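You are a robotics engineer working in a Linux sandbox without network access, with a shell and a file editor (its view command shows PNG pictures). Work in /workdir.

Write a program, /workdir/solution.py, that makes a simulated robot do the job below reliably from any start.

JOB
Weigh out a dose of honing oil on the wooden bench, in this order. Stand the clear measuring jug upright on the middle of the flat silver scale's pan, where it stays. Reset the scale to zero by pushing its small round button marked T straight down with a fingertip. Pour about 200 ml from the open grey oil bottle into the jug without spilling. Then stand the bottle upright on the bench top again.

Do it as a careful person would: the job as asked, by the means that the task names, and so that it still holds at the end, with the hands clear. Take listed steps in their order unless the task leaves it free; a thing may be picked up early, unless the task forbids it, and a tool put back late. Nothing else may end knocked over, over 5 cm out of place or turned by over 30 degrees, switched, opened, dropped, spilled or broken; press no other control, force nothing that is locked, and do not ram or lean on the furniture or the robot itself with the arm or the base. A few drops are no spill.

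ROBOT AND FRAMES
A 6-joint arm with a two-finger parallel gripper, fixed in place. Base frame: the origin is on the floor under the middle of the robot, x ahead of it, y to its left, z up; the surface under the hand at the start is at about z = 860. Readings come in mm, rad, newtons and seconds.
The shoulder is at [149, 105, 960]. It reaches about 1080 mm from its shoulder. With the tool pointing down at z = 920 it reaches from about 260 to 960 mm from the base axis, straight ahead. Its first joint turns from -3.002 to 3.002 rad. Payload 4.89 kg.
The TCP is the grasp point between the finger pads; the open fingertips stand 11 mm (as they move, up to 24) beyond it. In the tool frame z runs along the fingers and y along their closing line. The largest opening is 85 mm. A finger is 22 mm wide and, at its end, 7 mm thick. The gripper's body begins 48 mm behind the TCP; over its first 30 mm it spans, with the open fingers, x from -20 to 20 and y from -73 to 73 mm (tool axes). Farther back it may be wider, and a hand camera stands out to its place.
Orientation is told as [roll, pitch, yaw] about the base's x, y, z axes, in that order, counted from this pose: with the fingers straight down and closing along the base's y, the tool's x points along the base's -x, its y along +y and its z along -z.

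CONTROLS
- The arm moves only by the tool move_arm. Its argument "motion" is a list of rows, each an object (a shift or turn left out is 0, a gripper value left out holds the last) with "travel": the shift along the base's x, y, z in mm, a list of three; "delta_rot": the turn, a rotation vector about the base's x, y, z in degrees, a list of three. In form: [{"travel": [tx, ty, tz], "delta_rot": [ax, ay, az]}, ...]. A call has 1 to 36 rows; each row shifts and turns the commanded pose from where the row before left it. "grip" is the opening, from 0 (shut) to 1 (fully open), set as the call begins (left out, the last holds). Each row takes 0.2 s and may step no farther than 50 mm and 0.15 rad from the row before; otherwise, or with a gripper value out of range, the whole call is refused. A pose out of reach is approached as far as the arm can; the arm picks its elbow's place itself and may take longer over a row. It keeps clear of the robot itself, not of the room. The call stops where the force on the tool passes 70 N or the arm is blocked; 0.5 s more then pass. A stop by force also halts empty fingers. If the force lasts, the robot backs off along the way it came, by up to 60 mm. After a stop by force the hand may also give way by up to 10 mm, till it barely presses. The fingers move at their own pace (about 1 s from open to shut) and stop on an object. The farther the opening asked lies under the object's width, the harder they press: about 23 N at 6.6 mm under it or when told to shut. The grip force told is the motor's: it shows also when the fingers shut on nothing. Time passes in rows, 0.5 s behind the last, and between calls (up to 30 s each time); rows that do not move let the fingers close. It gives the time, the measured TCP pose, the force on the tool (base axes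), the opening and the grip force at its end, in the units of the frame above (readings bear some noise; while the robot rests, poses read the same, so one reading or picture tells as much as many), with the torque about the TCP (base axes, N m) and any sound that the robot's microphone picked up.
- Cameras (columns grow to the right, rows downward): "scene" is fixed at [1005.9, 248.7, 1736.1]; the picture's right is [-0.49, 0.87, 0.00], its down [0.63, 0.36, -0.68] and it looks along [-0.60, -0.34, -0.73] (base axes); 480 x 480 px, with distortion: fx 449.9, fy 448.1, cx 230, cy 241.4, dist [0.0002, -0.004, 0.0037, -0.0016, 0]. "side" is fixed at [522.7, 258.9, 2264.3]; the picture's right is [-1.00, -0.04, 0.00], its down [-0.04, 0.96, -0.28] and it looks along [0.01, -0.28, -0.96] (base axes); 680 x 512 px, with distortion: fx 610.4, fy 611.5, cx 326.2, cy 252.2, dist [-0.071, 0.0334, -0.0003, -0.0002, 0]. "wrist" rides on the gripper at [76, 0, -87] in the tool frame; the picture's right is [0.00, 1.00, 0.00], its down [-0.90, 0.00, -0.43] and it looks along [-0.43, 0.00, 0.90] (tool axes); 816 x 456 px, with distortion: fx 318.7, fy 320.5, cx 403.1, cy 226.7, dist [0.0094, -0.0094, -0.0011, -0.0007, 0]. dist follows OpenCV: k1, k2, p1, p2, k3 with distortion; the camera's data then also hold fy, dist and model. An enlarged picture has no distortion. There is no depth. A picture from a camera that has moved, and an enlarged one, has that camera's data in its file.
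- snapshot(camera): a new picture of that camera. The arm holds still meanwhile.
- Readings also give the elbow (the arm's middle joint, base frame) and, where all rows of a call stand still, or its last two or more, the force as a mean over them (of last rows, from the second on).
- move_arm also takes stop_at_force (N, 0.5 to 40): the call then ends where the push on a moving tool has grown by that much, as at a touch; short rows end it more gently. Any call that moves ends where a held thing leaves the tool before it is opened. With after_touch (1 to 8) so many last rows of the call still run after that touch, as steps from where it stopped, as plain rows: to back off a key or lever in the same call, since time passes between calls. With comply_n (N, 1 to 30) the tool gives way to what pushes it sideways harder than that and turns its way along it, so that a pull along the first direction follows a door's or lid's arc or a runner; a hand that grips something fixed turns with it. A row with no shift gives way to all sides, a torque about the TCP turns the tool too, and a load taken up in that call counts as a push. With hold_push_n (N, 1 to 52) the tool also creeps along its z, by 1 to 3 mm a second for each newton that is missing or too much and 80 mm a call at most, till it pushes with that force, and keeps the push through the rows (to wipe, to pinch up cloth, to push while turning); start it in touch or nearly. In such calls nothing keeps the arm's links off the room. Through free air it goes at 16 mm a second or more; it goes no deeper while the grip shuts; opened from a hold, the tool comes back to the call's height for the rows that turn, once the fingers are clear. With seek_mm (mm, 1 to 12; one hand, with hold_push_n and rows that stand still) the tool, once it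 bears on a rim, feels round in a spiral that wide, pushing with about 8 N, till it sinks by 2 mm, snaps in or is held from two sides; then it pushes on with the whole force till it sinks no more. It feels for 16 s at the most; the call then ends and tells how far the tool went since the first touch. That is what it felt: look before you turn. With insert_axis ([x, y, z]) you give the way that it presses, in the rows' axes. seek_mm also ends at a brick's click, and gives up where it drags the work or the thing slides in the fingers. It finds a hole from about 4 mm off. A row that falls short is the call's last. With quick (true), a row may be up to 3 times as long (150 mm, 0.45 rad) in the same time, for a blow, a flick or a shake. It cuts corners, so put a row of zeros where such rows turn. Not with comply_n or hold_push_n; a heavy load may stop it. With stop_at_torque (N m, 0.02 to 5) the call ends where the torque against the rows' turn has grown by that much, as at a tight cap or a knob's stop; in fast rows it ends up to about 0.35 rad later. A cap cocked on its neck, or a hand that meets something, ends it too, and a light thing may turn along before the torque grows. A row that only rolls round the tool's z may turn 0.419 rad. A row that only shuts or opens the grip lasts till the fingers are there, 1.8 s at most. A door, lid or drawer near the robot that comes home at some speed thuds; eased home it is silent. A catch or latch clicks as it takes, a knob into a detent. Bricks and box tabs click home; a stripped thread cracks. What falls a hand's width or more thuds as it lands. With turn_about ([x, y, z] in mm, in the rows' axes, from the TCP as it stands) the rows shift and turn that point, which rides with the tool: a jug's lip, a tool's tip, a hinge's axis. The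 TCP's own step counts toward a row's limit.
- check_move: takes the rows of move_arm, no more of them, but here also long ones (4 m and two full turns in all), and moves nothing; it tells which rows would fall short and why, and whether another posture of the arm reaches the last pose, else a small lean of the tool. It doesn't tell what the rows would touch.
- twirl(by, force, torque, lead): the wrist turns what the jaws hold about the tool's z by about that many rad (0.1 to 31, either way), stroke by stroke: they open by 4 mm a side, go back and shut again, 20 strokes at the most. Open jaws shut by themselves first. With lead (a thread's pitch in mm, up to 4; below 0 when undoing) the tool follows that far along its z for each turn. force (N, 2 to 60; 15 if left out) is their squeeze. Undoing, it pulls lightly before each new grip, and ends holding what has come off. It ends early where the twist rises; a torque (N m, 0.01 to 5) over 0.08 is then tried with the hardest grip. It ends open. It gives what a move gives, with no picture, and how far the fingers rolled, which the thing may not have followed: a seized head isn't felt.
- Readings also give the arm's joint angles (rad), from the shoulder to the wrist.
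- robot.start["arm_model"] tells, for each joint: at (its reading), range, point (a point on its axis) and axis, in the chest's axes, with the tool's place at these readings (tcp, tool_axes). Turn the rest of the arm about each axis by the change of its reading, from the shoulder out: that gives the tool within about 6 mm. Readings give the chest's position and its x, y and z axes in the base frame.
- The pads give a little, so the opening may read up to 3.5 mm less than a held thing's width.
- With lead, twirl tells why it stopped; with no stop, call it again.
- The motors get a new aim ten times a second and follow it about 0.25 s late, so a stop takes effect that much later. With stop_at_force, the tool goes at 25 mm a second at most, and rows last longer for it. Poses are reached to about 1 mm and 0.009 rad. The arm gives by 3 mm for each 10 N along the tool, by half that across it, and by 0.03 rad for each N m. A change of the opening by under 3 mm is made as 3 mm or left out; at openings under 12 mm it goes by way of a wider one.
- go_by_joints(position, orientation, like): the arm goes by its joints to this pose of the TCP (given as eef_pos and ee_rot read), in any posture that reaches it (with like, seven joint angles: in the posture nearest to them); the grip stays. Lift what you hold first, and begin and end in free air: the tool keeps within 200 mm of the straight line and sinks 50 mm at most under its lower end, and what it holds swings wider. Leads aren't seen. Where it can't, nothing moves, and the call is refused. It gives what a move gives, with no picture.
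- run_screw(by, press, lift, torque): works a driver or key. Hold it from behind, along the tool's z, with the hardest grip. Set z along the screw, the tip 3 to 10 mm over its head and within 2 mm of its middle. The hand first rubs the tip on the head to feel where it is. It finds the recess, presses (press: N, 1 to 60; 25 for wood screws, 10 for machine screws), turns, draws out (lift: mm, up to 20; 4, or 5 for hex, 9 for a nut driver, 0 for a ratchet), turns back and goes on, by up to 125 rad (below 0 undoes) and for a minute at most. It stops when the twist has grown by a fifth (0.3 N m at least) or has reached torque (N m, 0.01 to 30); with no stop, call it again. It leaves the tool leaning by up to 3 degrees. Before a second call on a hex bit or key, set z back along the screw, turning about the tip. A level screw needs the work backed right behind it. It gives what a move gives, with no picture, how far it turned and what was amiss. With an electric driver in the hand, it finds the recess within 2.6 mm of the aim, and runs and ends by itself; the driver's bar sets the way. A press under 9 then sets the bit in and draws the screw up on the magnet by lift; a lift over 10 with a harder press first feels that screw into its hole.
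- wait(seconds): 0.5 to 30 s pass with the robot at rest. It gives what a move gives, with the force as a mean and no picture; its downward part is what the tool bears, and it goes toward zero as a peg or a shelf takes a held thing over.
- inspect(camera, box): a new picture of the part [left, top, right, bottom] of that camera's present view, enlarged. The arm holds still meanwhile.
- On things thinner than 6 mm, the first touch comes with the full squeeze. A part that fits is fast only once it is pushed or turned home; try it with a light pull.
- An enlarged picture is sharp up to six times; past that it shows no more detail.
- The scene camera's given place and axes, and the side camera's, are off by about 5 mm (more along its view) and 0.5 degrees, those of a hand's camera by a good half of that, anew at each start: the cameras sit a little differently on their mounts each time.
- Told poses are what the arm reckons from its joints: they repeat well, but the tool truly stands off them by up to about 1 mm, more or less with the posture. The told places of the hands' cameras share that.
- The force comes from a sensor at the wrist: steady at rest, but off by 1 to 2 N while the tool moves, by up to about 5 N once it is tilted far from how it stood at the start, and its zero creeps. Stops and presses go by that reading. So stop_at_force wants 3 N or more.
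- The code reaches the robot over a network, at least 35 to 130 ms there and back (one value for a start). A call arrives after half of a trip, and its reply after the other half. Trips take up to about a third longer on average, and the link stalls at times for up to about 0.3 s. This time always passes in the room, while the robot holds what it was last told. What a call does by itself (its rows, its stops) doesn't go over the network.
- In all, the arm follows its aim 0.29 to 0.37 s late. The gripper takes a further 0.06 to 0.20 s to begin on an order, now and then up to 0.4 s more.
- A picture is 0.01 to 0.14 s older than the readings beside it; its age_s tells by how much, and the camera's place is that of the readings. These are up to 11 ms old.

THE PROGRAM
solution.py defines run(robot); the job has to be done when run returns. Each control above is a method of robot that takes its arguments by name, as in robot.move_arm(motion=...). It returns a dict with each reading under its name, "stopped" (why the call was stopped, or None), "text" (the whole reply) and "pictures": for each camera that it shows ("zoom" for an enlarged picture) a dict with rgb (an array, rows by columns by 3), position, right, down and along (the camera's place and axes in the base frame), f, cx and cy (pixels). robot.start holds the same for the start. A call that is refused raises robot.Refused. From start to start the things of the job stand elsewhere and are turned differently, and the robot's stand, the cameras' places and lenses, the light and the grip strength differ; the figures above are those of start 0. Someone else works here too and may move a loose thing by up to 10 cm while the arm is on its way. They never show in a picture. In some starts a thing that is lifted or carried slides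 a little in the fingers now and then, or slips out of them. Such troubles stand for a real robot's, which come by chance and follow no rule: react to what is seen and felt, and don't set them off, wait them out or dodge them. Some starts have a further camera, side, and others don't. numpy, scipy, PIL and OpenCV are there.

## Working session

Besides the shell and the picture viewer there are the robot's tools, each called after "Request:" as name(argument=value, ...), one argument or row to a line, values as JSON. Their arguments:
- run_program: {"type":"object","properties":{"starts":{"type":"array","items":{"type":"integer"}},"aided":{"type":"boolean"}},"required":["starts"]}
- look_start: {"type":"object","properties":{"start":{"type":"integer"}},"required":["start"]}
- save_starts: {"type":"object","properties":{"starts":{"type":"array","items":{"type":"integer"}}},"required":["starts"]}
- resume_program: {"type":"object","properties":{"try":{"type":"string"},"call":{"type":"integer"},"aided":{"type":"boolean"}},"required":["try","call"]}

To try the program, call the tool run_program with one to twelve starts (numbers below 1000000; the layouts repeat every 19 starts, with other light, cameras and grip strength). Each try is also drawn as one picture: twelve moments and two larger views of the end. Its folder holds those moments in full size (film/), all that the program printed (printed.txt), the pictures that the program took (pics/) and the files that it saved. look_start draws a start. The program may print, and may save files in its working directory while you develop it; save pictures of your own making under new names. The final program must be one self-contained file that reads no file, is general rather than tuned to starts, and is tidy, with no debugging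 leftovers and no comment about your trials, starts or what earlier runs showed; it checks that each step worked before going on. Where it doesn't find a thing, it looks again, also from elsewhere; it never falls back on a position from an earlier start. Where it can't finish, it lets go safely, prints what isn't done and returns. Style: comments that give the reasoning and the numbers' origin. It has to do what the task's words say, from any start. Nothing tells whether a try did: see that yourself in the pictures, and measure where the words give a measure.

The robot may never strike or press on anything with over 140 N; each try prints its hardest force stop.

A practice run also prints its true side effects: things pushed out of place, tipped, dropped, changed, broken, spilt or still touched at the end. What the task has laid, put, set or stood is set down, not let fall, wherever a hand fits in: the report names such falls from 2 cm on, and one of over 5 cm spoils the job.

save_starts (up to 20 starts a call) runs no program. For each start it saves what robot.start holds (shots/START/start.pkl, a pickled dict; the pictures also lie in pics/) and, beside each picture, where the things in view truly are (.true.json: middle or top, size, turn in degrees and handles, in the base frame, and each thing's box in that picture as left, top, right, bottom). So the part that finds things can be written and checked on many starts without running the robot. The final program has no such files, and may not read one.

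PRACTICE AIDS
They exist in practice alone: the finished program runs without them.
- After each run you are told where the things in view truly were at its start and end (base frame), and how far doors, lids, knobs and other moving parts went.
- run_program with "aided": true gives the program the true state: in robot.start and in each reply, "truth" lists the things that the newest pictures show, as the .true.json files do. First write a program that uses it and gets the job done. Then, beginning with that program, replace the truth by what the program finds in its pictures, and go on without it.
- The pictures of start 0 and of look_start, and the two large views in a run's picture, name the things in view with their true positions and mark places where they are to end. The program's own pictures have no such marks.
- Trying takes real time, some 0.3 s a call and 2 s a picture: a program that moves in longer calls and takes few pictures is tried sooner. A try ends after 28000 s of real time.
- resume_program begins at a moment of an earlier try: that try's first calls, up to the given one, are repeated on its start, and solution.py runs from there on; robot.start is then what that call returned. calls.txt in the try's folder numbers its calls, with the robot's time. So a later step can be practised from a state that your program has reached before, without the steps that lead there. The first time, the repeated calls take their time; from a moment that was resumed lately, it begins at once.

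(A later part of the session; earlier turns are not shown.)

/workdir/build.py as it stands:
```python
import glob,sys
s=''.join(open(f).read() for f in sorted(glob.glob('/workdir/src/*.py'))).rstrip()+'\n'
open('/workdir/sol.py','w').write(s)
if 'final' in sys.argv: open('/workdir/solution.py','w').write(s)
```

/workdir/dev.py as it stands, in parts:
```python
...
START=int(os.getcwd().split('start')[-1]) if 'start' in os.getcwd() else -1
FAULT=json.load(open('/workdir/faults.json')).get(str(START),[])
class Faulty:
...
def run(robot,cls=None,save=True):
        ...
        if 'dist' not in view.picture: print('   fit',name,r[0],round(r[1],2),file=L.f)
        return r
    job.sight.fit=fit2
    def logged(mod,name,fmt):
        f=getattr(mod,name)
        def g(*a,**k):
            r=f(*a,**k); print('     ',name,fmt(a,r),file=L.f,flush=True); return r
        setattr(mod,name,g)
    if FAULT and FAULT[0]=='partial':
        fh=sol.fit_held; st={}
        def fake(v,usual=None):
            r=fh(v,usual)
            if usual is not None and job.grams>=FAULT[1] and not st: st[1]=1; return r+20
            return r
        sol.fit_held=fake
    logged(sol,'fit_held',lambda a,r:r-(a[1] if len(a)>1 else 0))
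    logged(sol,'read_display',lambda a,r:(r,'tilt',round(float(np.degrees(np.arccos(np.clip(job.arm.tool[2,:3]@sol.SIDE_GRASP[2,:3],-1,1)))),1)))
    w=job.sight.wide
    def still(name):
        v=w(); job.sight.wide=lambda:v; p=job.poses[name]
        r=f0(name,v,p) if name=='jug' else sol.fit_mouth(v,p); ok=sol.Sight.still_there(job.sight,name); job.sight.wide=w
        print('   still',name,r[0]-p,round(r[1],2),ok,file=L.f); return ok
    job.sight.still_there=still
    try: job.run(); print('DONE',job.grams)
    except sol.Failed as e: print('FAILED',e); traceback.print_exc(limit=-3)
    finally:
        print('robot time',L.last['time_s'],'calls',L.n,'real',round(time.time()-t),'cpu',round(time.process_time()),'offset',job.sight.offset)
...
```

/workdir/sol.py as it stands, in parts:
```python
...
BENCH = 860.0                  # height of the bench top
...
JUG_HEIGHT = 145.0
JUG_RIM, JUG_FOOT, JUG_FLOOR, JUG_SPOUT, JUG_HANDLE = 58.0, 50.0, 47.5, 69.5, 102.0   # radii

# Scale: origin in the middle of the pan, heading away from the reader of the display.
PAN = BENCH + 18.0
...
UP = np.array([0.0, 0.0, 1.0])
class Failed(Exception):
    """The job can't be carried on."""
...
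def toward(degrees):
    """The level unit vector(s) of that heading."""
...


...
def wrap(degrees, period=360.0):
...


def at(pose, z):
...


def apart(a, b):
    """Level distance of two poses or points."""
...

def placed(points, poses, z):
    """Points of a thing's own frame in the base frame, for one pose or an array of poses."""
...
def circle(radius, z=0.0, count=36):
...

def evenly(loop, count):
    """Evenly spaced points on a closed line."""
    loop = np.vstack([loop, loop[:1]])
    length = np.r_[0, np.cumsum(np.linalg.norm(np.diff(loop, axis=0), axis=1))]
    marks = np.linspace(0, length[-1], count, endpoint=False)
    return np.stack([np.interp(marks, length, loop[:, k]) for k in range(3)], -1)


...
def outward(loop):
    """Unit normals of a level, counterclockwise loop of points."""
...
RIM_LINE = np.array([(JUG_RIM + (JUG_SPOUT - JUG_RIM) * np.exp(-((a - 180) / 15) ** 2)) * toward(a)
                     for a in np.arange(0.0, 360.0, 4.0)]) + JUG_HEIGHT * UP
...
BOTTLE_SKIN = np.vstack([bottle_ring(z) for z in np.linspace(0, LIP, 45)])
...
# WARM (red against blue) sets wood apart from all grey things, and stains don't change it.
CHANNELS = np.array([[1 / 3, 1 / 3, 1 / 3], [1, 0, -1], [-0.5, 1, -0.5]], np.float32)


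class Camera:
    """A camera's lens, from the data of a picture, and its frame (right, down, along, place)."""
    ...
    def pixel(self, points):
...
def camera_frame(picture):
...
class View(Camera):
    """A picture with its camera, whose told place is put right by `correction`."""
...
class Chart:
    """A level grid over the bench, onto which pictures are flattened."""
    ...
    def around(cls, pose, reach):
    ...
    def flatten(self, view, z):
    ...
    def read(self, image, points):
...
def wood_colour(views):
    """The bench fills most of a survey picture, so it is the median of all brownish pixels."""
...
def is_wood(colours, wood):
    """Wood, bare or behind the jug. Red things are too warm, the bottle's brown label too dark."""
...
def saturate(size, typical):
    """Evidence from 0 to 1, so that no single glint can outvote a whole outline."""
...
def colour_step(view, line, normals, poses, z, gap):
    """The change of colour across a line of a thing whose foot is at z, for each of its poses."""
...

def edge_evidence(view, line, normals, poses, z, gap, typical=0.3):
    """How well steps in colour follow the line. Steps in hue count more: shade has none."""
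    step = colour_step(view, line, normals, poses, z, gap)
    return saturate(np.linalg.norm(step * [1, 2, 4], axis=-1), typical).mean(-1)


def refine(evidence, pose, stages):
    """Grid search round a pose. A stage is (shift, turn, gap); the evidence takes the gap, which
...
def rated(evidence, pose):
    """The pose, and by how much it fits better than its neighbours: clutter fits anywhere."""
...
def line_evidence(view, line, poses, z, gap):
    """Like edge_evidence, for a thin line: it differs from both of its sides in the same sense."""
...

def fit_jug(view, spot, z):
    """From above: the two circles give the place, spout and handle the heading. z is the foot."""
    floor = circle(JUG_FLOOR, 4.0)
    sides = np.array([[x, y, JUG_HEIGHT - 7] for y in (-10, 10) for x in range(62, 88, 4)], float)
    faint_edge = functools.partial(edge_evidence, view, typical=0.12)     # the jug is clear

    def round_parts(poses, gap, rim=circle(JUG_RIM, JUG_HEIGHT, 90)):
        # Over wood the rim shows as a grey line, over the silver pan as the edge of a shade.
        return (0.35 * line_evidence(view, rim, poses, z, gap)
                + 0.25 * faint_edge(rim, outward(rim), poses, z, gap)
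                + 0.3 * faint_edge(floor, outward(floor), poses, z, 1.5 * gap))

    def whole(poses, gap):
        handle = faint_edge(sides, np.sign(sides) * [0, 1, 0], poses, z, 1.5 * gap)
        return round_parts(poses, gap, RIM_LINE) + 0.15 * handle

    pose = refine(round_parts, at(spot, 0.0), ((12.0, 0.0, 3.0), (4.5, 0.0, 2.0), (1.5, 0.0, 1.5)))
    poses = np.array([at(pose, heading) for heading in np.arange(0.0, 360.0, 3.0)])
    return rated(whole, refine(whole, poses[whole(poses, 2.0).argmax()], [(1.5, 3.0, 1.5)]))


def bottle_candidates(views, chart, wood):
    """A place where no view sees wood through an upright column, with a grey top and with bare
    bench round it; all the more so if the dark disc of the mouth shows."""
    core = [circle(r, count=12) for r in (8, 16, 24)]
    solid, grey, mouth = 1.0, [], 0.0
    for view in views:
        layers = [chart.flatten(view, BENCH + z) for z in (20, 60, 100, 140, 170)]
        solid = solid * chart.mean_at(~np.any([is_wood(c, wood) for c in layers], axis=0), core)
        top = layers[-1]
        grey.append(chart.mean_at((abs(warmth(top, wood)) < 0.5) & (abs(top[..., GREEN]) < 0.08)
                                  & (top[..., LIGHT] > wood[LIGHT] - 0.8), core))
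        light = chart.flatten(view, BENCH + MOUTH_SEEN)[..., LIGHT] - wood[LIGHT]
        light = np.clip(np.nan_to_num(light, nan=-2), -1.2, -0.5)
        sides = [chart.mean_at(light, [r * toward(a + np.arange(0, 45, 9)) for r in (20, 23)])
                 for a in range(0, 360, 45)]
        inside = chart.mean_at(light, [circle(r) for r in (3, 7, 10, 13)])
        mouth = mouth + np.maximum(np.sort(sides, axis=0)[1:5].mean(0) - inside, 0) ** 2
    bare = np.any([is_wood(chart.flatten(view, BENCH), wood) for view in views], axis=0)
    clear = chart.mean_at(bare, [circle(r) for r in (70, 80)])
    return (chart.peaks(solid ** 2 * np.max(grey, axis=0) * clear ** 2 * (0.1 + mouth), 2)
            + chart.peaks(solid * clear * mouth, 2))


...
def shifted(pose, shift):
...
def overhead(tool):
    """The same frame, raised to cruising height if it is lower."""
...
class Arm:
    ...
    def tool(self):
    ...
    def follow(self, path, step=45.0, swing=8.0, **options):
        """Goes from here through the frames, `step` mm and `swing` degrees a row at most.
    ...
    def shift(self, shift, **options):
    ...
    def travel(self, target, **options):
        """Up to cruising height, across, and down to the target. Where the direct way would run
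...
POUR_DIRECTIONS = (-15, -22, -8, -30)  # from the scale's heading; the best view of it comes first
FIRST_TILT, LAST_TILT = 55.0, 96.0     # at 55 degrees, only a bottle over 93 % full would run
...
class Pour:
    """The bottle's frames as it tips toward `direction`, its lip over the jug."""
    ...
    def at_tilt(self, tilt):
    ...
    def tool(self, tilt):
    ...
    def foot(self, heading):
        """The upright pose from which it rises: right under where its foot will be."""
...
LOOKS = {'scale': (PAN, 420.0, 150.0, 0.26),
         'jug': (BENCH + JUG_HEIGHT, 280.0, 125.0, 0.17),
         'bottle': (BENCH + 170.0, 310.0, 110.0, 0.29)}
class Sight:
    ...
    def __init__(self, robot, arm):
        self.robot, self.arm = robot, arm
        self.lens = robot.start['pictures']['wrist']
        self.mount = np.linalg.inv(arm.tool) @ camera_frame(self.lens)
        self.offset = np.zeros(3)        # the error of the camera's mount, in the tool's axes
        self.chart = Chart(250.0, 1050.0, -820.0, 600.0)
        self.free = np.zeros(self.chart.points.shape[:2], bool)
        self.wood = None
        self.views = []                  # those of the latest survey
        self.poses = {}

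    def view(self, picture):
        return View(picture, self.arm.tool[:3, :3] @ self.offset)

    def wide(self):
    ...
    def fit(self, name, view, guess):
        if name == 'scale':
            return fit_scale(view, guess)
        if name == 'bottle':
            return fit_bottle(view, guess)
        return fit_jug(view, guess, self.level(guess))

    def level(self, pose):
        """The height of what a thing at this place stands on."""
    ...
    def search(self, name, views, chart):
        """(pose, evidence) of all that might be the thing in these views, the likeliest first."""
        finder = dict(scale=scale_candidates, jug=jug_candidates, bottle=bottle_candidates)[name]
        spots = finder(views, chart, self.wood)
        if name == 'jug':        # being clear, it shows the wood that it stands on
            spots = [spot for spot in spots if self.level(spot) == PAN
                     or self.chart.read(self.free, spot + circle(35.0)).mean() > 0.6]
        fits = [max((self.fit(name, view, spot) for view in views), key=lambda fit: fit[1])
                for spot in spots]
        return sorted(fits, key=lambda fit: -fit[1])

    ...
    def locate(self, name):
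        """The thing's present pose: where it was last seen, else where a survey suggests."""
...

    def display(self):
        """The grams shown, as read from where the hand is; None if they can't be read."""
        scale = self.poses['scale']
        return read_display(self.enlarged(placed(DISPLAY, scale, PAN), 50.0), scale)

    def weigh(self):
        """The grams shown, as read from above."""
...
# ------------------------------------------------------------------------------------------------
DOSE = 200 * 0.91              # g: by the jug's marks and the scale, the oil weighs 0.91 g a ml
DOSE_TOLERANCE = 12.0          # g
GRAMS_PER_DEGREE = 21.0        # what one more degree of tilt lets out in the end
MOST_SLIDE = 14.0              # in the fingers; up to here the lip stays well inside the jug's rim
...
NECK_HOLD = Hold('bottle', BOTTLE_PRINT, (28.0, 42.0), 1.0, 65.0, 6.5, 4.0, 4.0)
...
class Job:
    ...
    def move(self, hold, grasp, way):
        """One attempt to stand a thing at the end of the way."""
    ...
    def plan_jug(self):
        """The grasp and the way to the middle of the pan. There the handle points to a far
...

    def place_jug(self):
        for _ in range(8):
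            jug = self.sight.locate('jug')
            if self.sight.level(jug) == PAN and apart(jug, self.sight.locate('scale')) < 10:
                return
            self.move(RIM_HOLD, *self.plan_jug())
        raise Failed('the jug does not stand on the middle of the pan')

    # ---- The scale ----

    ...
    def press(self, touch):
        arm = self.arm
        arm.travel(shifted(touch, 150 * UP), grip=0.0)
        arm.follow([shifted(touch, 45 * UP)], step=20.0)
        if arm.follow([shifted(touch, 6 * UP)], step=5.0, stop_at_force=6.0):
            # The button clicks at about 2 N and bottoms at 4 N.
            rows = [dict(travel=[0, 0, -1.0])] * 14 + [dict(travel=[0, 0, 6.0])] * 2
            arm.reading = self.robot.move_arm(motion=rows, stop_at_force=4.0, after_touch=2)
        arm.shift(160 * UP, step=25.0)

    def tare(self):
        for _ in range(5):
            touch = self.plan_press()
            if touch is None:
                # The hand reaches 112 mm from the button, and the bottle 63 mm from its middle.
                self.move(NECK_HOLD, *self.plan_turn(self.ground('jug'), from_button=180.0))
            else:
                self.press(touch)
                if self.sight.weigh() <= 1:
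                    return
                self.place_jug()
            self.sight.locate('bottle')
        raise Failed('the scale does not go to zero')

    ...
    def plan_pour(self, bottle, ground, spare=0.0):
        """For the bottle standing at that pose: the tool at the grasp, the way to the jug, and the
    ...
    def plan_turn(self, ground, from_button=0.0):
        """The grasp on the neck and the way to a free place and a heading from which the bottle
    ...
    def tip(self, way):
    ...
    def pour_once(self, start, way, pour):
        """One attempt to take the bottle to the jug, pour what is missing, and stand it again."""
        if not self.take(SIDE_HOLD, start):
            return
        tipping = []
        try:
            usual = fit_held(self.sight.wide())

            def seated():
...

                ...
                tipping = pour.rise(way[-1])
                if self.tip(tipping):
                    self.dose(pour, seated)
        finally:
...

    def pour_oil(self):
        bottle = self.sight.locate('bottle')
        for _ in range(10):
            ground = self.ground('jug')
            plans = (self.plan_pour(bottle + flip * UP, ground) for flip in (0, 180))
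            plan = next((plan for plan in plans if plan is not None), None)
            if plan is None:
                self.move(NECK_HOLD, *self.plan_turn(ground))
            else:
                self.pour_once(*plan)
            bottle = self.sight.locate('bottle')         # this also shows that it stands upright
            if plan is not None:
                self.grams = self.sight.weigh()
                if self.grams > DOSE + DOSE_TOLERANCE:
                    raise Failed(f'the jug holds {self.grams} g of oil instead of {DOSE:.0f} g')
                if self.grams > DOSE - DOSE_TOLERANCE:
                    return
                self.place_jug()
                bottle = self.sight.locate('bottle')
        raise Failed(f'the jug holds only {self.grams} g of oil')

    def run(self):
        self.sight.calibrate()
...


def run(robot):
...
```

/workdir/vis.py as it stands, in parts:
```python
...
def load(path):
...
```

```bash
cd /workdir && cat > t35.py <<'EOF'
import pickle,numpy as np
from sol import *
np.set_printoptions(precision=2,suppress=True,linewidth=200)
D=pickle.load(open('v/seated.pkl','rb'))
grid=np.array([[x,y,0] for x in range(-54,55,2) for y in range(-54,55,2)],float)
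r=np.linalg.norm(grid,axis=1)
res={}
prev=False
for name,dose,g,pose,p in D:
    first=dose and not prev; prev=dose
    if not first: continue
    if name=='022_start194' and g>0: g=96
    v=View(p); h=g/0.91/7.5
    ring=circle(JUG_FLOOR+h/18,4+h); n=outward(ring); t=np.cross(UP,n)
    for gap in (1.5,2.5,3.5):
      for typ in (0.06,0.12):
        a=saturate(np.linalg.norm(colour_step(v,ring,n,pose+grid,PAN,gap)*[1,2,4],axis=-1),typ)
        b=saturate(np.linalg.norm(colour_step(v,ring,t,pose+grid,PAN,gap)*[1,2,4],axis=-1),typ)
        for key,q in (('diff',(a-b).mean(-1)),('p30',np.percentile(a-b,30,axis=-1)),('med',np.median(a-b,axis=-1))):
            near=q[r<=10].max(); far=q[r>14].max(); res.setdefault((gap,typ,key),[]).append((near,far,g,np.linalg.norm(grid[q.argmax()])))
for k,A in res.items():
    A=np.array(A); print(k,len(A),'near min/med',A[:,0].min().round(2),np.median(A[:,0]).round(2),'far med/max',np.median(A[:,1]).round(2),A[:,1].max().round(2),'gap',(A[:,0]-A[:,1]).min().round(2),'maxoff',A[:,3].max().round(1),'oil',A[A[:,2]>5,:2].ravel())
EOF
python t35.py
```

```text
(1.5, 0.06, 'diff') 39 near min/med 0.26 0.36 far med/max 0.14 0.18 gap 0.13 maxoff 8.0 oil [0.38 0.18 0.39 0.17 0.32 0.16]
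(1.5, 0.06, 'p30') 39 near min/med 0.16 0.28 far med/max 0.05 0.1 gap 0.07 maxoff 8.0 oil [0.36 0.05 0.25 0.06 0.16 0.09]
(1.5, 0.06, 'med') 39 near min/med 0.27 0.4 far med/max 0.14 0.17 gap 0.12 maxoff 8.0 oil [0.39 0.17 0.43 0.16 0.33 0.16]
(1.5, 0.12, 'diff') 39 near min/med 0.25 0.33 far med/max 0.13 0.19 gap 0.09 maxoff 8.0 oil [0.41 0.19 0.41 0.18 0.33 0.16]
(1.5, 0.12, 'p30') 39 near min/med 0.15 0.25 far med/max 0.03 0.08 gap 0.07 maxoff 8.0 oil [0.33 0.03 0.29 0.07 0.15 0.08]
(1.5, 0.12, 'med') 39 near min/med 0.27 0.37 far med/max 0.1 0.16 gap 0.14 maxoff 8.9 oil [0.44 0.14 0.45 0.16 0.35 0.14]
(2.5, 0.06, 'diff') 39 near min/med 0.31 0.39 far med/max 0.16 0.2 gap 0.16 maxoff 8.9 oil [0.36 0.17 0.39 0.18 0.32 0.15]
(2.5, 0.06, 'p30') 39 near min/med 0.15 0.29 far med/max 0.05 0.1 gap 0.12 maxoff 8.0 oil [0.29 0.04 0.28 0.04 0.18 0.05]
(2.5, 0.06, 'med') 39 near min/med 0.3 0.43 far med/max 0.14 0.23 gap 0.15 maxoff 8.9 oil [0.39 0.14 0.4  0.23 0.34 0.12]
(2.5, 0.12, 'diff') 39 near min/med 0.31 0.39 far med/max 0.15 0.21 gap 0.13 maxoff 8.9 oil [0.42 0.19 0.42 0.21 0.33 0.17]
(2.5, 0.12, 'p30') 39 near min/med 0.17 0.3 far med/max 0.04 0.09 gap 0.14 maxoff 10.2 oil [0.32 0.06 0.32 0.03 0.19 0.04]
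(2.5, 0.12, 'med') 39 near min/med 0.33 0.42 far med/max 0.13 0.28 gap 0.12 maxoff 7.2 oil [0.42 0.14 0.47 0.28 0.39 0.14]
(3.5, 0.06, 'diff') 39 near min/med 0.29 0.39 far med/max 0.17 0.23 gap 0.11 maxoff 10.8 oil [0.34 0.19 0.38 0.21 0.29 0.19]
(3.5, 0.06, 'p30') 39 near min/med 0.1 0.3 far med/max 0.06 0.12 gap 0.1 maxoff 8.9 oil [0.25 0.05 0.27 0.03 0.15 0.04]
(3.5, 0.06, 'med') 39 near min/med 0.32 0.44 far med/max 0.15 0.26 gap 0.14 maxoff 10.8 oil [0.37 0.14 0.37 0.15 0.32 0.13]
(3.5, 0.12, 'diff') 39 near min/med 0.3 0.39 far med/max 0.17 0.25 gap 0.13 maxoff 10.8 oil [0.39 0.21 0.44 0.25 0.32 0.19]
(3.5, 0.12, 'p30') 39 near min/med 0.12 0.3 far med/max 0.05 0.1 gap 0.11 maxoff 10.2 oil [0.32 0.05 0.33 0.06 0.16 0.05]
(3.5, 0.12, 'med') 39 near min/med 0.35 0.43 far med/max 0.14 0.2 gap 0.17 maxoff 10.8 oil [0.47 0.14 0.43 0.2  0.38 0.14]
```

```bash
cd /workdir && cp -r src src_v2 && python - <<'EOF'
def sub(f,a,b):
    s=open(f).read(); assert s.count(a)==1,(a,s.count(a)); open(f,'w').write(s.replace(a,b))
f='src/a_head.py'
sub(f,'''58.0, 50.0, 47.5, 69.5, 102.0   # radii
''','''58.0, 50.0, 47.5, 69.5, 102.0   # radii
DENSITY = 0.91                 # of the oil in g a ml, by the jug's marks and the scale
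''')
sub(f,'''def evenly(loop, count):''','''def jug_floor(grams):
    """The edge of the jug's floor, or of the oil that hides it. The wall slopes by 1 in 18."""
    depth = 1000 * grams / DENSITY / (np.pi * JUG_FLOOR ** 2)
    return circle(JUG_FLOOR + depth / 18, 4.0 + depth)


def evenly(loop, count):''')
f='src/b_see.py'
sub(f,'''def fit_jug(view, spot, z):
    """From above: the two circles give the place, spout and handle the heading. z is the foot."""
    floor = circle(JUG_FLOOR, 4.0)
''','''def fit_jug(view, spot, z, floor):
    """From above: the two circles give the place, spout and handle the heading. z is the foot."""
''')
sub(f,'''def bottle_candidates(views''','''def floor_evidence(view, jug, floor):
    """How well the floor of the jug on the pan shows within 12 mm of its place. Its edge changes
    the colour across it but not along it, whereas clutter does both."""
    shifts = np.array(list(itertools.product(range(-12, 13, 2), range(-12, 13, 2), [0])))
    poses = jug + shifts[np.linalg.norm(shifts, axis=1) <= 12]
    across, along = (edge_evidence(view, floor, sense, poses, PAN, 2.5, typical=0.12)
                     for sense in (outward(floor), np.cross(UP, outward(floor))))
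    return (across - along).max()


def bottle_candidates(views''')
f='src/f_sight.py'
sub(f,'''        self.poses = {}

''','''        self.poses = {}
        self.floor = jug_floor(0)
        self.least_floor = 0.26          # the jug's floor gives 0.31 or more, all else 0.21 at most

''')
sub(f,'''fit_jug(view, guess, self.level(guess))''','''fit_jug(view, guess, self.level(guess), self.floor)''')
sub(f,'''    def display(self):''','''    def jug_under_bottle(self):
        """A check before the oil runs, when the bottle hides all of the jug but its floor. Each
        alarm lowers the bar, so that a dull view can't hold up the job for good."""
        if floor_evidence(self.wide(), self.poses['jug'], self.floor) > self.least_floor:
            return True
        self.least_floor *= 0.8
        return False

    def display(self):''')
f='src/g_job.py'
sub(f,'''DOSE = 200 * 0.91              # g: by the jug's marks and the scale, the oil weighs 0.91 g a ml
DOSE_TOLERANCE = 12.0          # g
''','''DOSE = 200 * DENSITY           # g
DOSE_TOLERANCE = 12.0          # g
''')
sub(f,'''    def place_jug(self):
        for _ in range(8):
            jug = self.sight.locate('jug')
            if self.sight.level(jug) == PAN and apart(jug, self.sight.locate('scale')) < 10:
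                return
''','''    def place_jug(self):
        """Sees to it that the jug stands on the middle of the pan; True if it did so already.
        The first look allows more, lest an error of sight cause a needless move."""
        self.sight.floor = jug_floor(self.grams)
        for attempt in range(8):
            jug, limit = self.sight.locate('jug'), 10 if attempt else 15
            if self.sight.level(jug) == PAN and apart(jug, self.sight.locate('scale')) < limit:
                return attempt == 0
''')
sub(f,'''        arm.follow([shifted(touch, 45 * UP)], step=20.0)
        if arm.follow([shifted(touch, 6 * UP)], step=5.0, stop_at_force=6.0):
''','''        # The hand passes close to the jug, which someone may have moved meanwhile.
        if arm.follow([shifted(touch, 6 * UP)], step=5.0, stop_at_force=4.0):
''')
sub(f,'''        arm.shift(160 * UP, step=25.0)
''','''        arm.follow([shifted(touch, 170 * UP)], step=25.0)
''')
sub(f,'''                if self.sight.weigh() <= 1:
                    return
                self.place_jug()
''','''                if self.place_jug() and self.sight.weigh() <= 1:
                    return
''')
sub(f,'''                if self.tip(tipping):
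''','''                if self.tip(tipping) and self.sight.jug_under_bottle():
''')
s=open(f).read(); a=s.index('    def pour_oil(self):'); b=s.index('    def run(self):')
s=s[:a]+'''    def pour_oil(self):
        self.sight.locate('bottle')
        for _ in range(12):
            ground = self.ground('jug')
            plans = (self.plan_pour(self.poses['bottle'] + flip * UP, ground) for flip in (0, 180))
            plan = next((plan for plan in plans if plan is not None), None)
            if plan is None:
                self.move(NECK_HOLD, *self.plan_turn(ground))
            else:
                self.pour_once(*plan)
            self.sight.locate('bottle')                  # this also shows that it stands upright
            undisturbed = self.place_jug()
            self.grams = self.sight.weigh()
            if self.grams > DOSE + DOSE_TOLERANCE:
                raise Failed(f'the jug holds {self.grams} g of oil instead of {DOSE:.0f} g')
            if self.grams > DOSE - DOSE_TOLERANCE:
                return
            if self.grams <= 1 and not undisturbed:      # stood anew while empty: reset anew
                self.tare()
        raise Failed(f'the jug holds only {self.grams} g of oil')

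'''+s[b:]
open(f,'w').write(s)
EOF
python build.py; awk 'length>100' sol.py
cat > t36.py <<'EOF'
"""jug fit with oil from the last scale looks; share of the floor ring that the bottle hides per pour direction"""
import pickle,glob,numpy as np,cv2
from sol import *
np.set_printoptions(precision=2,suppress=True,linewidth=200)
out=[]
for d in sorted(glob.glob('runs/023_*')+glob.glob('runs/022_*')):
    if '206' in d: continue
    P=pickle.load(open(d+'/pics.pkl','rb')); who,p,T,rd=P[-2]
    j=T['measuring jug']; pose=at(np.array(j['centre'])-16*toward(j['yaw']),j['yaw']); v=View(p)
    f,e=fit_jug(v,pose+[4,-3,0],PAN,jug_floor(182)); f0,e0=fit_jug(v,pose+[4,-3,0],PAN,jug_floor(0))
    out.append([*(f-pose)[:2],wrap((f-pose)[2]),e,*(f0-pose)[:2],e0])
print(np.array(out))
lens=P[0][1]; st=pickle.load(open('shots/0/start.pkl','rb'))
class R: start=st
j=Job(R)
for dr in POUR_DIRECTIONS:
    jug=np.array([700.,-130,-45]); po=Pour(jug,dr); tool=po.tool(FIRST_TILT); cam=Camera(j.sight.lens,tool@j.sight.mount); b=po.at_tilt(FIRST_TILT)
    px=cam.pixel(placed(jug_floor(0),jug,PAN)); sk=BOTTLE_SKIN@b[:3,:3].T+b[:3,3]; sk=sk[((sk-cam.eye)@cam.axes[2])>20]
    m=np.zeros((456,816),np.uint8)
    for z in range(0,len(sk)-96,48): cv2.fillConvexPoly(m,cv2.convexHull(np.int32(cam.pixel(sk[z:z+96]))),1)
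    print(dr,px.min(0),px.max(0),m[np.clip(px[:,1].astype(int),0,455),px[:,0].astype(int)].mean())
EOF
python t36.py
```

```text
[[   0.5    -0.5    -2.      0.35    0.     -1.      0.3 ]
 [   0.      0.     -3.      0.25    0.      0.      0.21]
 [   2.5    -1.5    -5.      0.31    2.5    -1.5     0.27]
 [   2.5     0.   -178.      0.17    6.     -0.5     0.15]
 [   0.      0.    -23.      0.29    0.      0.      0.23]
 [   1.      2.    -20.      0.31    1.      0.5     0.24]
 [   0.5     0.5    -1.      0.3     0.      2.      0.26]
 [   4.     -1.5  -180.      0.19    4.     -1.5     0.17]
 [   1.5     0.    -20.      0.28    1.5     0.      0.23]
 [   1.     -2.      0.      0.3     1.5    -0.5     0.26]
 [  -1.      0.5   -36.      0.2    -1.      1.      0.17]
 [  -0.5     2.5   143.      0.19    4.5     1.5     0.19]
 [   3.      1.    161.      0.2     3.      1.      0.18]
 [   3.5     0.5   -19.      0.3     4.      1.      0.3 ]
 [   2.     -1.    -15.      0.3     2.     -1.      0.24]
 [   2.     -1.    -15.      0.27    2.      1.      0.25]
 [   0.     -2.5    -2.      0.31    0.     -2.5     0.28]
 [   2.5     0.5    -2.      0.31    2.5     0.5     0.25]
 [   3.5    -5.5    -1.      0.31    3.5    -4.      0.27]]
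-15 [538.48  35.71] [688.83 167.16] 0.0
-22 [539.15  37.59] [688.08 167.56] 0.0
-8 [538.01  34.12] [689.28 166.83] 0.0
-30 [539.63  38.49] [687.52 167.92] 0.0
```

```bash
cd /workdir && cat > t37.py <<'EOF'
import pickle,glob,numpy as np,cv2,re
from sol import *
np.set_printoptions(precision=2,suppress=True,linewidth=200)
D=[]
for d in sorted(glob.glob('runs/023_*')+glob.glob('runs/022_*')+glob.glob('runs/020_*')+glob.glob('runs/019_*')):
    P=pickle.load(open(d+'/pics.pkl','rb')); log=open(d+'/log.txt').read()
    for who,p,T,rd in P:
        j=T.get('measuring jug')
        if who.startswith('enlarged<look_at<locate<place_jug') and j and j['centre'][2]>945 and p['position'][2]<1290 and abs(p['position'][2]-(PAN+420))>14:
            D.append((d[5:],'pour_oil' in who,at(np.array(j['centre'])-16*toward(j['yaw']),j['yaw']),p))
pickle.dump(D,open('v/onpan.pkl','wb'))
o=[]
for n,oil,pose,p in D:
    v=View(p); g={'022_start194':96,'022_start195':162}.get(n,0) if oil else 0
    if n=='022_start195' and not any(x[0]==n and x[1] for x in o): g=0
    f,e=fit_jug(v,pose+[4,-3,0],PAN,jug_floor(g)); o.append((n,oil,g,np.linalg.norm((f-pose)[:2]),wrap((f-pose)[2]),e,floor_evidence(v,pose,jug_floor(g)),floor_evidence(v,pose+[30,0,0],jug_floor(g))))
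for x in sorted(o,key=lambda x:x[5])[:8]+[x for x in o if x[2]]: print(x[:3],np.array(x[3:]))
print(len(o),np.median([x[3:] for x in o],0),np.abs([x[3:] for x in o]).max(0))
EOF
python t37.py
```

```text
('019_start12', False, 0) [ 27.95 -77.     0.05   0.07   0.05]
('020_start12', False, 0) [  3.54 -20.     0.2    0.46   0.13]
('022_start197', False, 0) [ 3.54 17.    0.21  0.41  0.07]
('022_start191', False, 0) [0.5  0.   0.21 0.38 0.07]
('020_start18', False, 0) [ 5.32 -1.    0.21  0.39  0.08]
('023_start200', False, 0) [ 1.8  -1.    0.22  0.39  0.08]
('022_start193', False, 0) [ 6.04 -3.    0.22  0.46  0.07]
('019_start6', True, 0) [3.   0.   0.22 0.43 0.07]
('022_start194', True, 96) [2.69 0.   0.3  0.61 0.1 ]
('022_start195', True, 162) [2.12 0.   0.31 0.64 0.1 ]
('022_start195', True, 162) [1.5  0.   0.32 0.68 0.1 ]
38 [ 2.96 -1.    0.25  0.45  0.07] [27.95 77.    0.32  0.68  0.14]
```

```bash
cd /workdir && cat > t38.py <<'EOF'
import pickle,glob,numpy as np,cv2,re,os,sys
from sol import *
import sol
np.set_printoptions(precision=2,suppress=True,linewidth=200)
if not os.path.exists('v/jugset.pkl'):
    D=[]
    for d in sorted(glob.glob('runs/023_*')+glob.glob('runs/022_*')+glob.glob('runs/020_*')+glob.glob('runs/019_*')):
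        P=pickle.load(open(d+'/pics.pkl','rb')); seen=set()
        for i,(who,p,T,rd) in enumerate(P):
            j=T.get('measuring jug')
            if not j or j.get('tilt',0)>2: continue
            pose=at(np.array(j['centre'])-16*toward(j['yaw']),j['yaw']); z=PAN if j['centre'][2]>945 else BENCH; kind=None
            if who.startswith('enlarged<look_at<locate<place_jug') and 'pour_oil' not in who and abs(p['position'][2]-1285)<9 or False: pass
            if who.startswith('enlarged<look_at<locate<place_jug') and 'pour_oil' not in who and abs(rd['eef_pos'][2]-1185)<6: kind='pan' if z==PAN else 'wood'
            if who.startswith('wide<take<move<place_jug') or who.startswith('wide<reach<move<place_jug'): kind='still'
            if kind and kind not in seen:
                c=Camera(p,camera_frame(p)).pixel(at(pose,z+145)[None])[0]
                if kind!='still' and np.linalg.norm(c-np.array(p['rgb'].shape[1::-1])/2)>150: continue
                seen.add(kind); D.append((d[5:],kind,pose,z,p))
    pickle.dump(D,open('v/jugset.pkl','wb'))
D=pickle.load(open('v/jugset.pkl','rb'))
def make(wf,wr,wl):
  def fit(view, spot, z, floor):
    sides = np.array([[x, y, JUG_HEIGHT - 7] for y in (-10, 10) for x in range(62, 88, 4)], float)
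    fe = functools.partial(edge_evidence, view, typical=0.12)
    def ring(line,poses,gap): 
        n=outward(line); return fe(line,n,poses,z,gap)-fe(line,np.cross(UP,n),poses,z,gap)
    def round_parts(poses, gap, rim=circle(JUG_RIM, JUG_HEIGHT, 90)):
        return wl*line_evidence(view, rim, poses, z, gap)+wr*ring(rim,poses,gap)+wf*ring(floor,poses,1.5*gap)
    def whole(poses, gap):
        handle = fe(sides, np.sign(sides) * [0, 1, 0], poses, z, 1.5 * gap)
        return round_parts(poses, gap, RIM_LINE) + 0.15 * handle
    pose = refine(round_parts, at(spot, 0.0), ((12.0, 0.0, 3.0), (4.5, 0.0, 2.0), (1.5, 0.0, 1.5)))
    poses = np.array([at(pose, heading) for heading in np.arange(0.0, 360.0, 3.0)])
    return rated(whole, refine(whole, poses[whole(poses, 2.0).argmax()], [(1.5, 3.0, 1.5)]))
  return fit
for name,fit in [('old',fit_jug),('new',make(.3,.25,.35)),('new2',make(.4,.3,.3))][int(sys.argv[1])::2]:
    R={}
    for n,kind,pose,z,p in D:
        v=View(p); f,e=fit(v,pose+[4,-3,0],z,jug_floor(0))
        fa=max(fit(v,pose+s*toward(a),z,jug_floor(0))[1] for s,a in ((36,10),(45,130),(60,250),(90,60),(40,300)))
        R.setdefault(kind,[]).append((e,fa,apart(f,pose),abs(wrap(f[2]-pose[2]))))
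    for k,A in R.items():
        A=np.array(A); print(name,k,len(A),'true low',np.sort(A[:,0])[:5],'med',np.median(A[:,0]).round(2),'false high',np.sort(A[:,1])[-4:],'err',np.sort(A[:,2])[-3:],'yaw',np.sort(A[:,3])[-4:])
EOF
export OMP_NUM_THREADS=1; python t38.py 0; python t38.py 1
```

```text
Traceback (most recent call last):
  File "/workdir/t38.py", line 40, in <module>
    v=View(p); f,e=fit(v,pose+[4,-3,0],z,jug_floor(0))
  File "/workdir/sol.py", line 187, in __init__
    super().__init__(picture, shifted(camera_frame(picture), correction))
                                      ~~~~~~~~~~~~^^^^^^^^^
  File "/workdir/sol.py", line 179, in camera_frame
    axes = np.array([picture['right'], picture['down'], picture['along']], float).T
                     ~~~~~~~^^^^^^^^^
TypeError: 'bool' object is not subscriptable
Traceback (most recent call last):
  File "/workdir/t38.py", line 40, in <module>
    v=View(p); f,e=fit(v,pose+[4,-3,0],z,jug_floor(0))
  File "/workdir/sol.py", line 187, in __init__
    super().__init__(picture, shifted(camera_frame(picture), correction))
                                      ~~~~~~~~~~~~^^^^^^^^^
  File "/workdir/sol.py", line 179, in camera_frame
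    axes = np.array([picture['right'], picture['down'], picture['along']], float).T
                     ~~~~~~~^^^^^^^^^
TypeError: 'bool' object is not subscriptable
```

```bash
cd /workdir && sed -i 's#v/jugset.pkl#v/jugset5.pkl#g' t38.py; export OMP_NUM_THREADS=1; python t38.py 0; python t38.py 1
```

```text
old wood 36 true low [0.32 0.33 0.35 0.36 0.36] med 0.41 false high [0.09 0.1  0.11 0.11] err [4.3  4.3  5.85] yaw [2. 2. 2. 3.]
old still 36 true low [0.11 0.18 0.18 0.19 0.19] med 0.22 false high [0.11 0.11 0.11 0.13] err [ 5.41 15.98 20.55] yaw [173. 174. 176. 177.]
old pan 35 true low [0.2  0.21 0.21 0.21 0.22] med 0.25 false high [0.1  0.1  0.11 0.11] err [6.02 6.04 6.71] yaw [ 3. 17. 19. 20.]
new2 wood 36 true low [0.35 0.38 0.39 0.39 0.39] med 0.43 false high [0.09 0.1  0.1  0.11] err [4.3  4.3  5.85] yaw [2. 2. 2. 2.]
new2 still 36 true low [0.1  0.18 0.19 0.19 0.2 ] med 0.24 false high [0.1  0.1  0.1  0.12] err [ 6.04 18.79 20.55] yaw [34. 35. 48. 60.]
new2 pan 35 true low [0.26 0.26 0.27 0.27 0.27] med 0.31 false high [0.09 0.1  0.1  0.1 ] err [5.1  5.59 6.71] yaw [ 2.  2.  2. 21.]
new wood 36 true low [0.33 0.34 0.35 0.36 0.36] med 0.4 false high [0.09 0.09 0.09 0.1 ] err [4.3  4.3  5.85] yaw [1. 2. 2. 2.]
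new still 36 true low [0.1  0.16 0.16 0.17 0.18] med 0.22 false high [0.1  0.1  0.11 0.11] err [ 6.5  15.98 21.02] yaw [ 35.  48.  63. 176.]
new pan 35 true low [0.21 0.22 0.23 0.23 0.23] med 0.26 false high [0.1 0.1 0.1 0.1] err [5.59 5.7  6.71] yaw [ 2.  2.  2. 21.]
```

```bash
cd /workdir && python - <<'EOF'
def sub(f,a,b):
    s=open(f).read(); assert s.count(a)==1,(a,s.count(a)); open(f,'w').write(s.replace(a,b))
f='src/b_see.py'
s=open(f).read(); a=s.index('def fit_jug('); b=s.index('def bottle_candidates(')
s=s[:a]+'''def loop_evidence(view, loop, poses, z, gap):
    """For the clear jug's faint edges: the colour changes across a loop but not along it, whereas
    in clutter it does both."""
    across, along = (edge_evidence(view, loop, sense, poses, z, gap, FAINT)
                     for sense in (outward(loop), np.cross(UP, outward(loop))))
    return across - along


def fit_jug(view, spot, z, floor):
    """From above: the two circles give the place, spout and handle the heading. z is the foot."""
    sides = np.array([[x, y, JUG_HEIGHT - 7] for y in (-10, 10) for x in range(62, 88, 4)], float)

    def round_parts(poses, gap, rim=circle(JUG_RIM, JUG_HEIGHT, 90)):
        # Over wood the rim shows as a grey line, over the silver pan as the edge of a shade.
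        return (0.3 * line_evidence(view, rim, poses, z, gap)
                + 0.3 * loop_evidence(view, rim, poses, z, gap)
                + 0.4 * loop_evidence(view, floor, poses, z, 1.5 * gap))

    def whole(poses, gap):
        handle = edge_evidence(view, sides, np.sign(sides) * [0, 1, 0], poses, z, 1.5 * gap, FAINT)
        return round_parts(poses, gap, RIM_LINE) + 0.15 * handle

    pose = refine(round_parts, at(spot, 0.0), ((12.0, 0.0, 3.0), (4.5, 0.0, 2.0), (1.5, 0.0, 1.5)))
    poses = np.array([at(pose, heading) for heading in np.arange(0.0, 360.0, 3.0)])
    return rated(whole, refine(whole, poses[whole(poses, 2.0).argmax()], [(1.5, 3.0, 1.5)]))


'''+s[b:]
open(f,'w').write(s)
sub(f,'''[-0.5, 1, -0.5]], np.float32)
''','''[-0.5, 1, -0.5]], np.float32)
PLAIN, FAINT = 0.3, 0.12       # the typical step in colour at a solid thing's edge and a clear one's
''')
sub(f,"gap, typical=0.3):","gap, typical=PLAIN):")
f='src/f_sight.py'
sub(f,'''        if floor_evidence(self.wide(), self.poses['jug'], self.floor) > self.least_floor:
''','''        poses = self.poses['jug'] + np.vstack([circle(r) for r in (1, 3, 5, 7, 9, 11)])
        if loop_evidence(self.wide(), self.floor, poses, PAN, 2.5).max() > self.least_floor:
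''')
sub(f,"125.0, 0.17)","125.0, 0.18)")
EOF
python build.py; awk 'length>100' sol.py
cat > t39.py <<'EOF'
import pickle,glob,numpy as np
from sol import *
np.set_printoptions(precision=2,suppress=True,linewidth=200)
class R: start=pickle.load(open('shots/0/start.pkl','rb'))
o=[];mv=[]
for d in sorted(glob.glob('runs/023_*')+glob.glob('runs/022_*')+glob.glob('runs/020_*')+glob.glob('runs/019_*')):
    P=pickle.load(open(d+'/pics.pkl','rb')); s=Job(R).sight; V=[View(p) for _,p,_,_ in P[:3]]; T=P[3][2]
    s.wood=wood_colour(V)
    for v in V: s.free|=is_wood(s.chart.flatten(v,BENCH),s.wood)
    s.poses['scale']=at(T['parts scale pan']['top'],0); j=T['measuring jug']; pose=at(np.array(j['centre'])-16*toward(j['yaw']),j['yaw'])
    F=s.search('jug',V,s.chart); o.append((apart(F[0][0],pose),F[0][1],max([e for f,e in F if apart(f,pose)>25],default=0)))
    seen=set()
    for who,p,T,rd in P:
        j=T.get('measuring jug')
        if who.startswith('wide<look_at<locate<place_jug') and abs(rd['eef_pos'][2]-1185)<6 and j['tilt']<3:
            pose=at(np.array(j['centre'])-16*toward(j['yaw']),j['yaw']); k=j['centre'][2]>945
            if k in seen or 'pour' in who: continue
            seen.add(k); F=s.search('jug',[View(p)],Chart.around(pose+[30,20,0],260.0))
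            mv.append((k,apart(F[0][0],pose) if F else 999,F[0][1] if F else 0))
o=np.array(o); print(len(o),'err',np.sort(o[:,0])[-3:],'true',np.sort(o[:,1])[:4],'false',np.sort(o[:,2])[-4:])
mv=np.array(mv)
for k in (0,1): m=mv[mv[:,0]==k]; print('pan' if k else 'wood',len(m),'err',np.sort(m[:,1])[::-1][:36].round(),'ev',np.sort(m[:,2])[:5])
D=pickle.load(open('v/seated.pkl','rb')); prev=False; e=[]
for name,dose,g,pose,p in D:
    first=dose and not prev; prev=dose
    if first:
        g=96 if name=='022_start194' and g else g
        f=lambda q: loop_evidence(View(p),jug_floor(g),q+np.vstack([circle(r) for r in (1,3,5,7,9,11)]),PAN,2.5).max()
        e.append((f(pose),max(f(pose+25*toward(a)) for a in range(0,360,45))))
e=np.array(e); print('under bottle',e[:,0].min(),e[:,1].max())
EOF
python t39.py
```

```text
PLAIN, FAINT = 0.3, 0.12       # the typical step in colour at a solid thing's edge and a clear one's
36 err [5.56 6.17 7.03] true [0.2  0.23 0.23 0.23] false [0.07 0.07 0.07 0.07]
wood 36 err [6. 5. 4. 4. 4. 4. 4. 3. 3. 3. 3. 3. 3. 3. 3. 2. 2. 2. 2. 2. 2. 2. 2. 2. 2. 2. 2. 1. 1. 1. 1. 1. 1. 1. 0. 0.] ev [0.33 0.34 0.34 0.35 0.35]
pan 35 err [999. 999. 999. 999. 999. 999. 249. 204. 204. 202. 198. 194. 185. 185. 184. 183. 182. 173. 168. 165. 164. 162. 161. 155. 152. 150. 146. 145. 145. 137. 127. 124. 124. 122. 120.] ev [0. 0. 0. 0. 0.]
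under bottle 0.3250543961340986 0.1925121541829423
```

```bash
cd /workdir && python - <<'EOF'
def sub(f,a,b):
    s=open(f).read(); assert s.count(a)==1,(a,s.count(a)); open(f,'w').write(s.replace(a,b))
f='src/b_see.py'
sub(f,"# the typical step in colour at a solid thing's edge and a clear one's","# typical steps in colour at a solid thing's edge and at a clear one's")
sub(f,"PLAIN, FAINT = 0.3, 0.12       # typical steps in colour at a solid thing's edge and at a clear one's","PLAIN, FAINT = 0.3, 0.12       # typical steps in colour at the edges of solid and clear things")
sub(f,'''def fit_jug(view, spot, z, floor):''','''def pan_candidate(views, scale, floor):
    """Grey on silver, the jug shows only by its edges: the place on the plate where they fit."""
    grid = itertools.product(range(-96, 73, 3), range(-66, 67, 3), [0])
    spots = placed(list(grid), scale, 0.0)
    votes = sum(loop_evidence(view, loop, spots, PAN, 2.5)
                for view in views for loop in (floor, circle(JUG_RIM, JUG_HEIGHT)))
    return spots[votes.argmax()]


def fit_jug(view, spot, z, floor):''')
f='src/f_sight.py'
sub(f,'''            spots = [spot for spot in spots if self.level(spot) == PAN
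                     or self.chart.read(self.free, spot + circle(35.0)).mean() > 0.6]
''','''            spots = [s for s in spots if self.chart.read(self.free, s + circle(35.0)).mean() > 0.6]
            spots.append(pan_candidate(views, self.poses['scale'], self.floor))
''')
EOF
python build.py; awk 'length>100' sol.py; cat >> t39.py <<'EOF'
P=pickle.load(open('runs/023_start206/pics.pkl','rb')); s.poses['scale']=np.array([717.5,-132.,0]); who,p,T,rd=P[-3]
print(who,s.search('jug',[View(p)],Chart.around(s.poses['scale'],260.))[:2],'truth',np.array(T['measuring jug']['centre'])-16*toward(-30))
EOF
python t39.py
```

```text
36 err [5.56 6.17 7.03] true [0.2  0.23 0.23 0.23] false [0.09 0.09 0.09 0.1 ]
wood 36 err [6. 5. 4. 4. 4. 4. 4. 3. 3. 3. 3. 3. 3. 3. 3. 2. 2. 2. 2. 2. 2. 2. 2. 2. 2. 2. 2. 1. 1. 1. 1. 1. 1. 1. 0. 0.] ev [0.33 0.34 0.34 0.35 0.35]
pan 35 err [7. 7. 5. 5. 5. 5. 4. 4. 4. 4. 4. 4. 4. 4. 4. 3. 3. 3. 3. 3. 3. 2. 2. 2. 2. 2. 2. 1. 1. 1. 1. 1. 1. 1. 1.] ev [0.23 0.24 0.25 0.25 0.25]
under bottle 0.3250543961340986 0.1925121541829423
wide<look_at<locate<weigh<tare [(array([ 686. , -120.5,  328. ]), 0.28156317345708726), (array([ 631.5, -264. ,   42. ]), 0.05561540746012164)] truth [ 687.14 -124.    950.  ]
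```

```bash
cd /workdir && python - <<'EOF'
s=open('dev.py').read()
s=s.replace("    if FAULT and FAULT[0]=='partial':","""    if FAULT and FAULT[0]=='nudge':
        st={}
        def nudge():
            if st: return
            st[1]=1; old={k:v.copy() for k,v in job.poses.items()}; tool=job.arm.tool
            job.poses['scale']=old['scale']+[FAULT[2],FAULT[3],0]; plan=job.plan_jug(); job.poses['scale']=old['scale']
            job.move(sol.RIM_HOLD,*plan); job.arm.travel(sol.overhead(tool),grip=1.0); job.poses.update(old); print('   nudged',file=L.f)
        name={'press':'press','pour':'pour_once','end':'pour_once'}[FAULT[1]]; orig=getattr(job,name)
        def wrapped(*a):
            if FAULT[1]!='end': nudge()
            orig(*a)
            if FAULT[1]=='end': job.sight.floor=sol.jug_floor(job.grams); nudge()
        setattr(job,name,wrapped)
    if FAULT and FAULT[0]=='partial':""")
s=s.replace("    w=job.sight.wide\n","""    jub=job.sight.jug_under_bottle
    def under():
        le=sol.loop_evidence; e=[]
        sol.loop_evidence=lambda *a:(e.append(le(*a)),e[0])[1]
        r=jub(); sol.loop_evidence=le; print('   under',e[0].max().round(2),r,file=L.f); return r
    job.sight.jug_under_bottle=under
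    w=job.sight.wide
""")
open('dev.py','w').write(s)
import json
json.dump({'220':['nudge','press',-30,-12],'221':['nudge','pour',-28,10],'222':['nudge','end',20,25],'223':['nudge','pour',10,30],'224':['nudge','end',-30,-5]},open('faults.json','w'))
EOF
```

```text
(no output)
```

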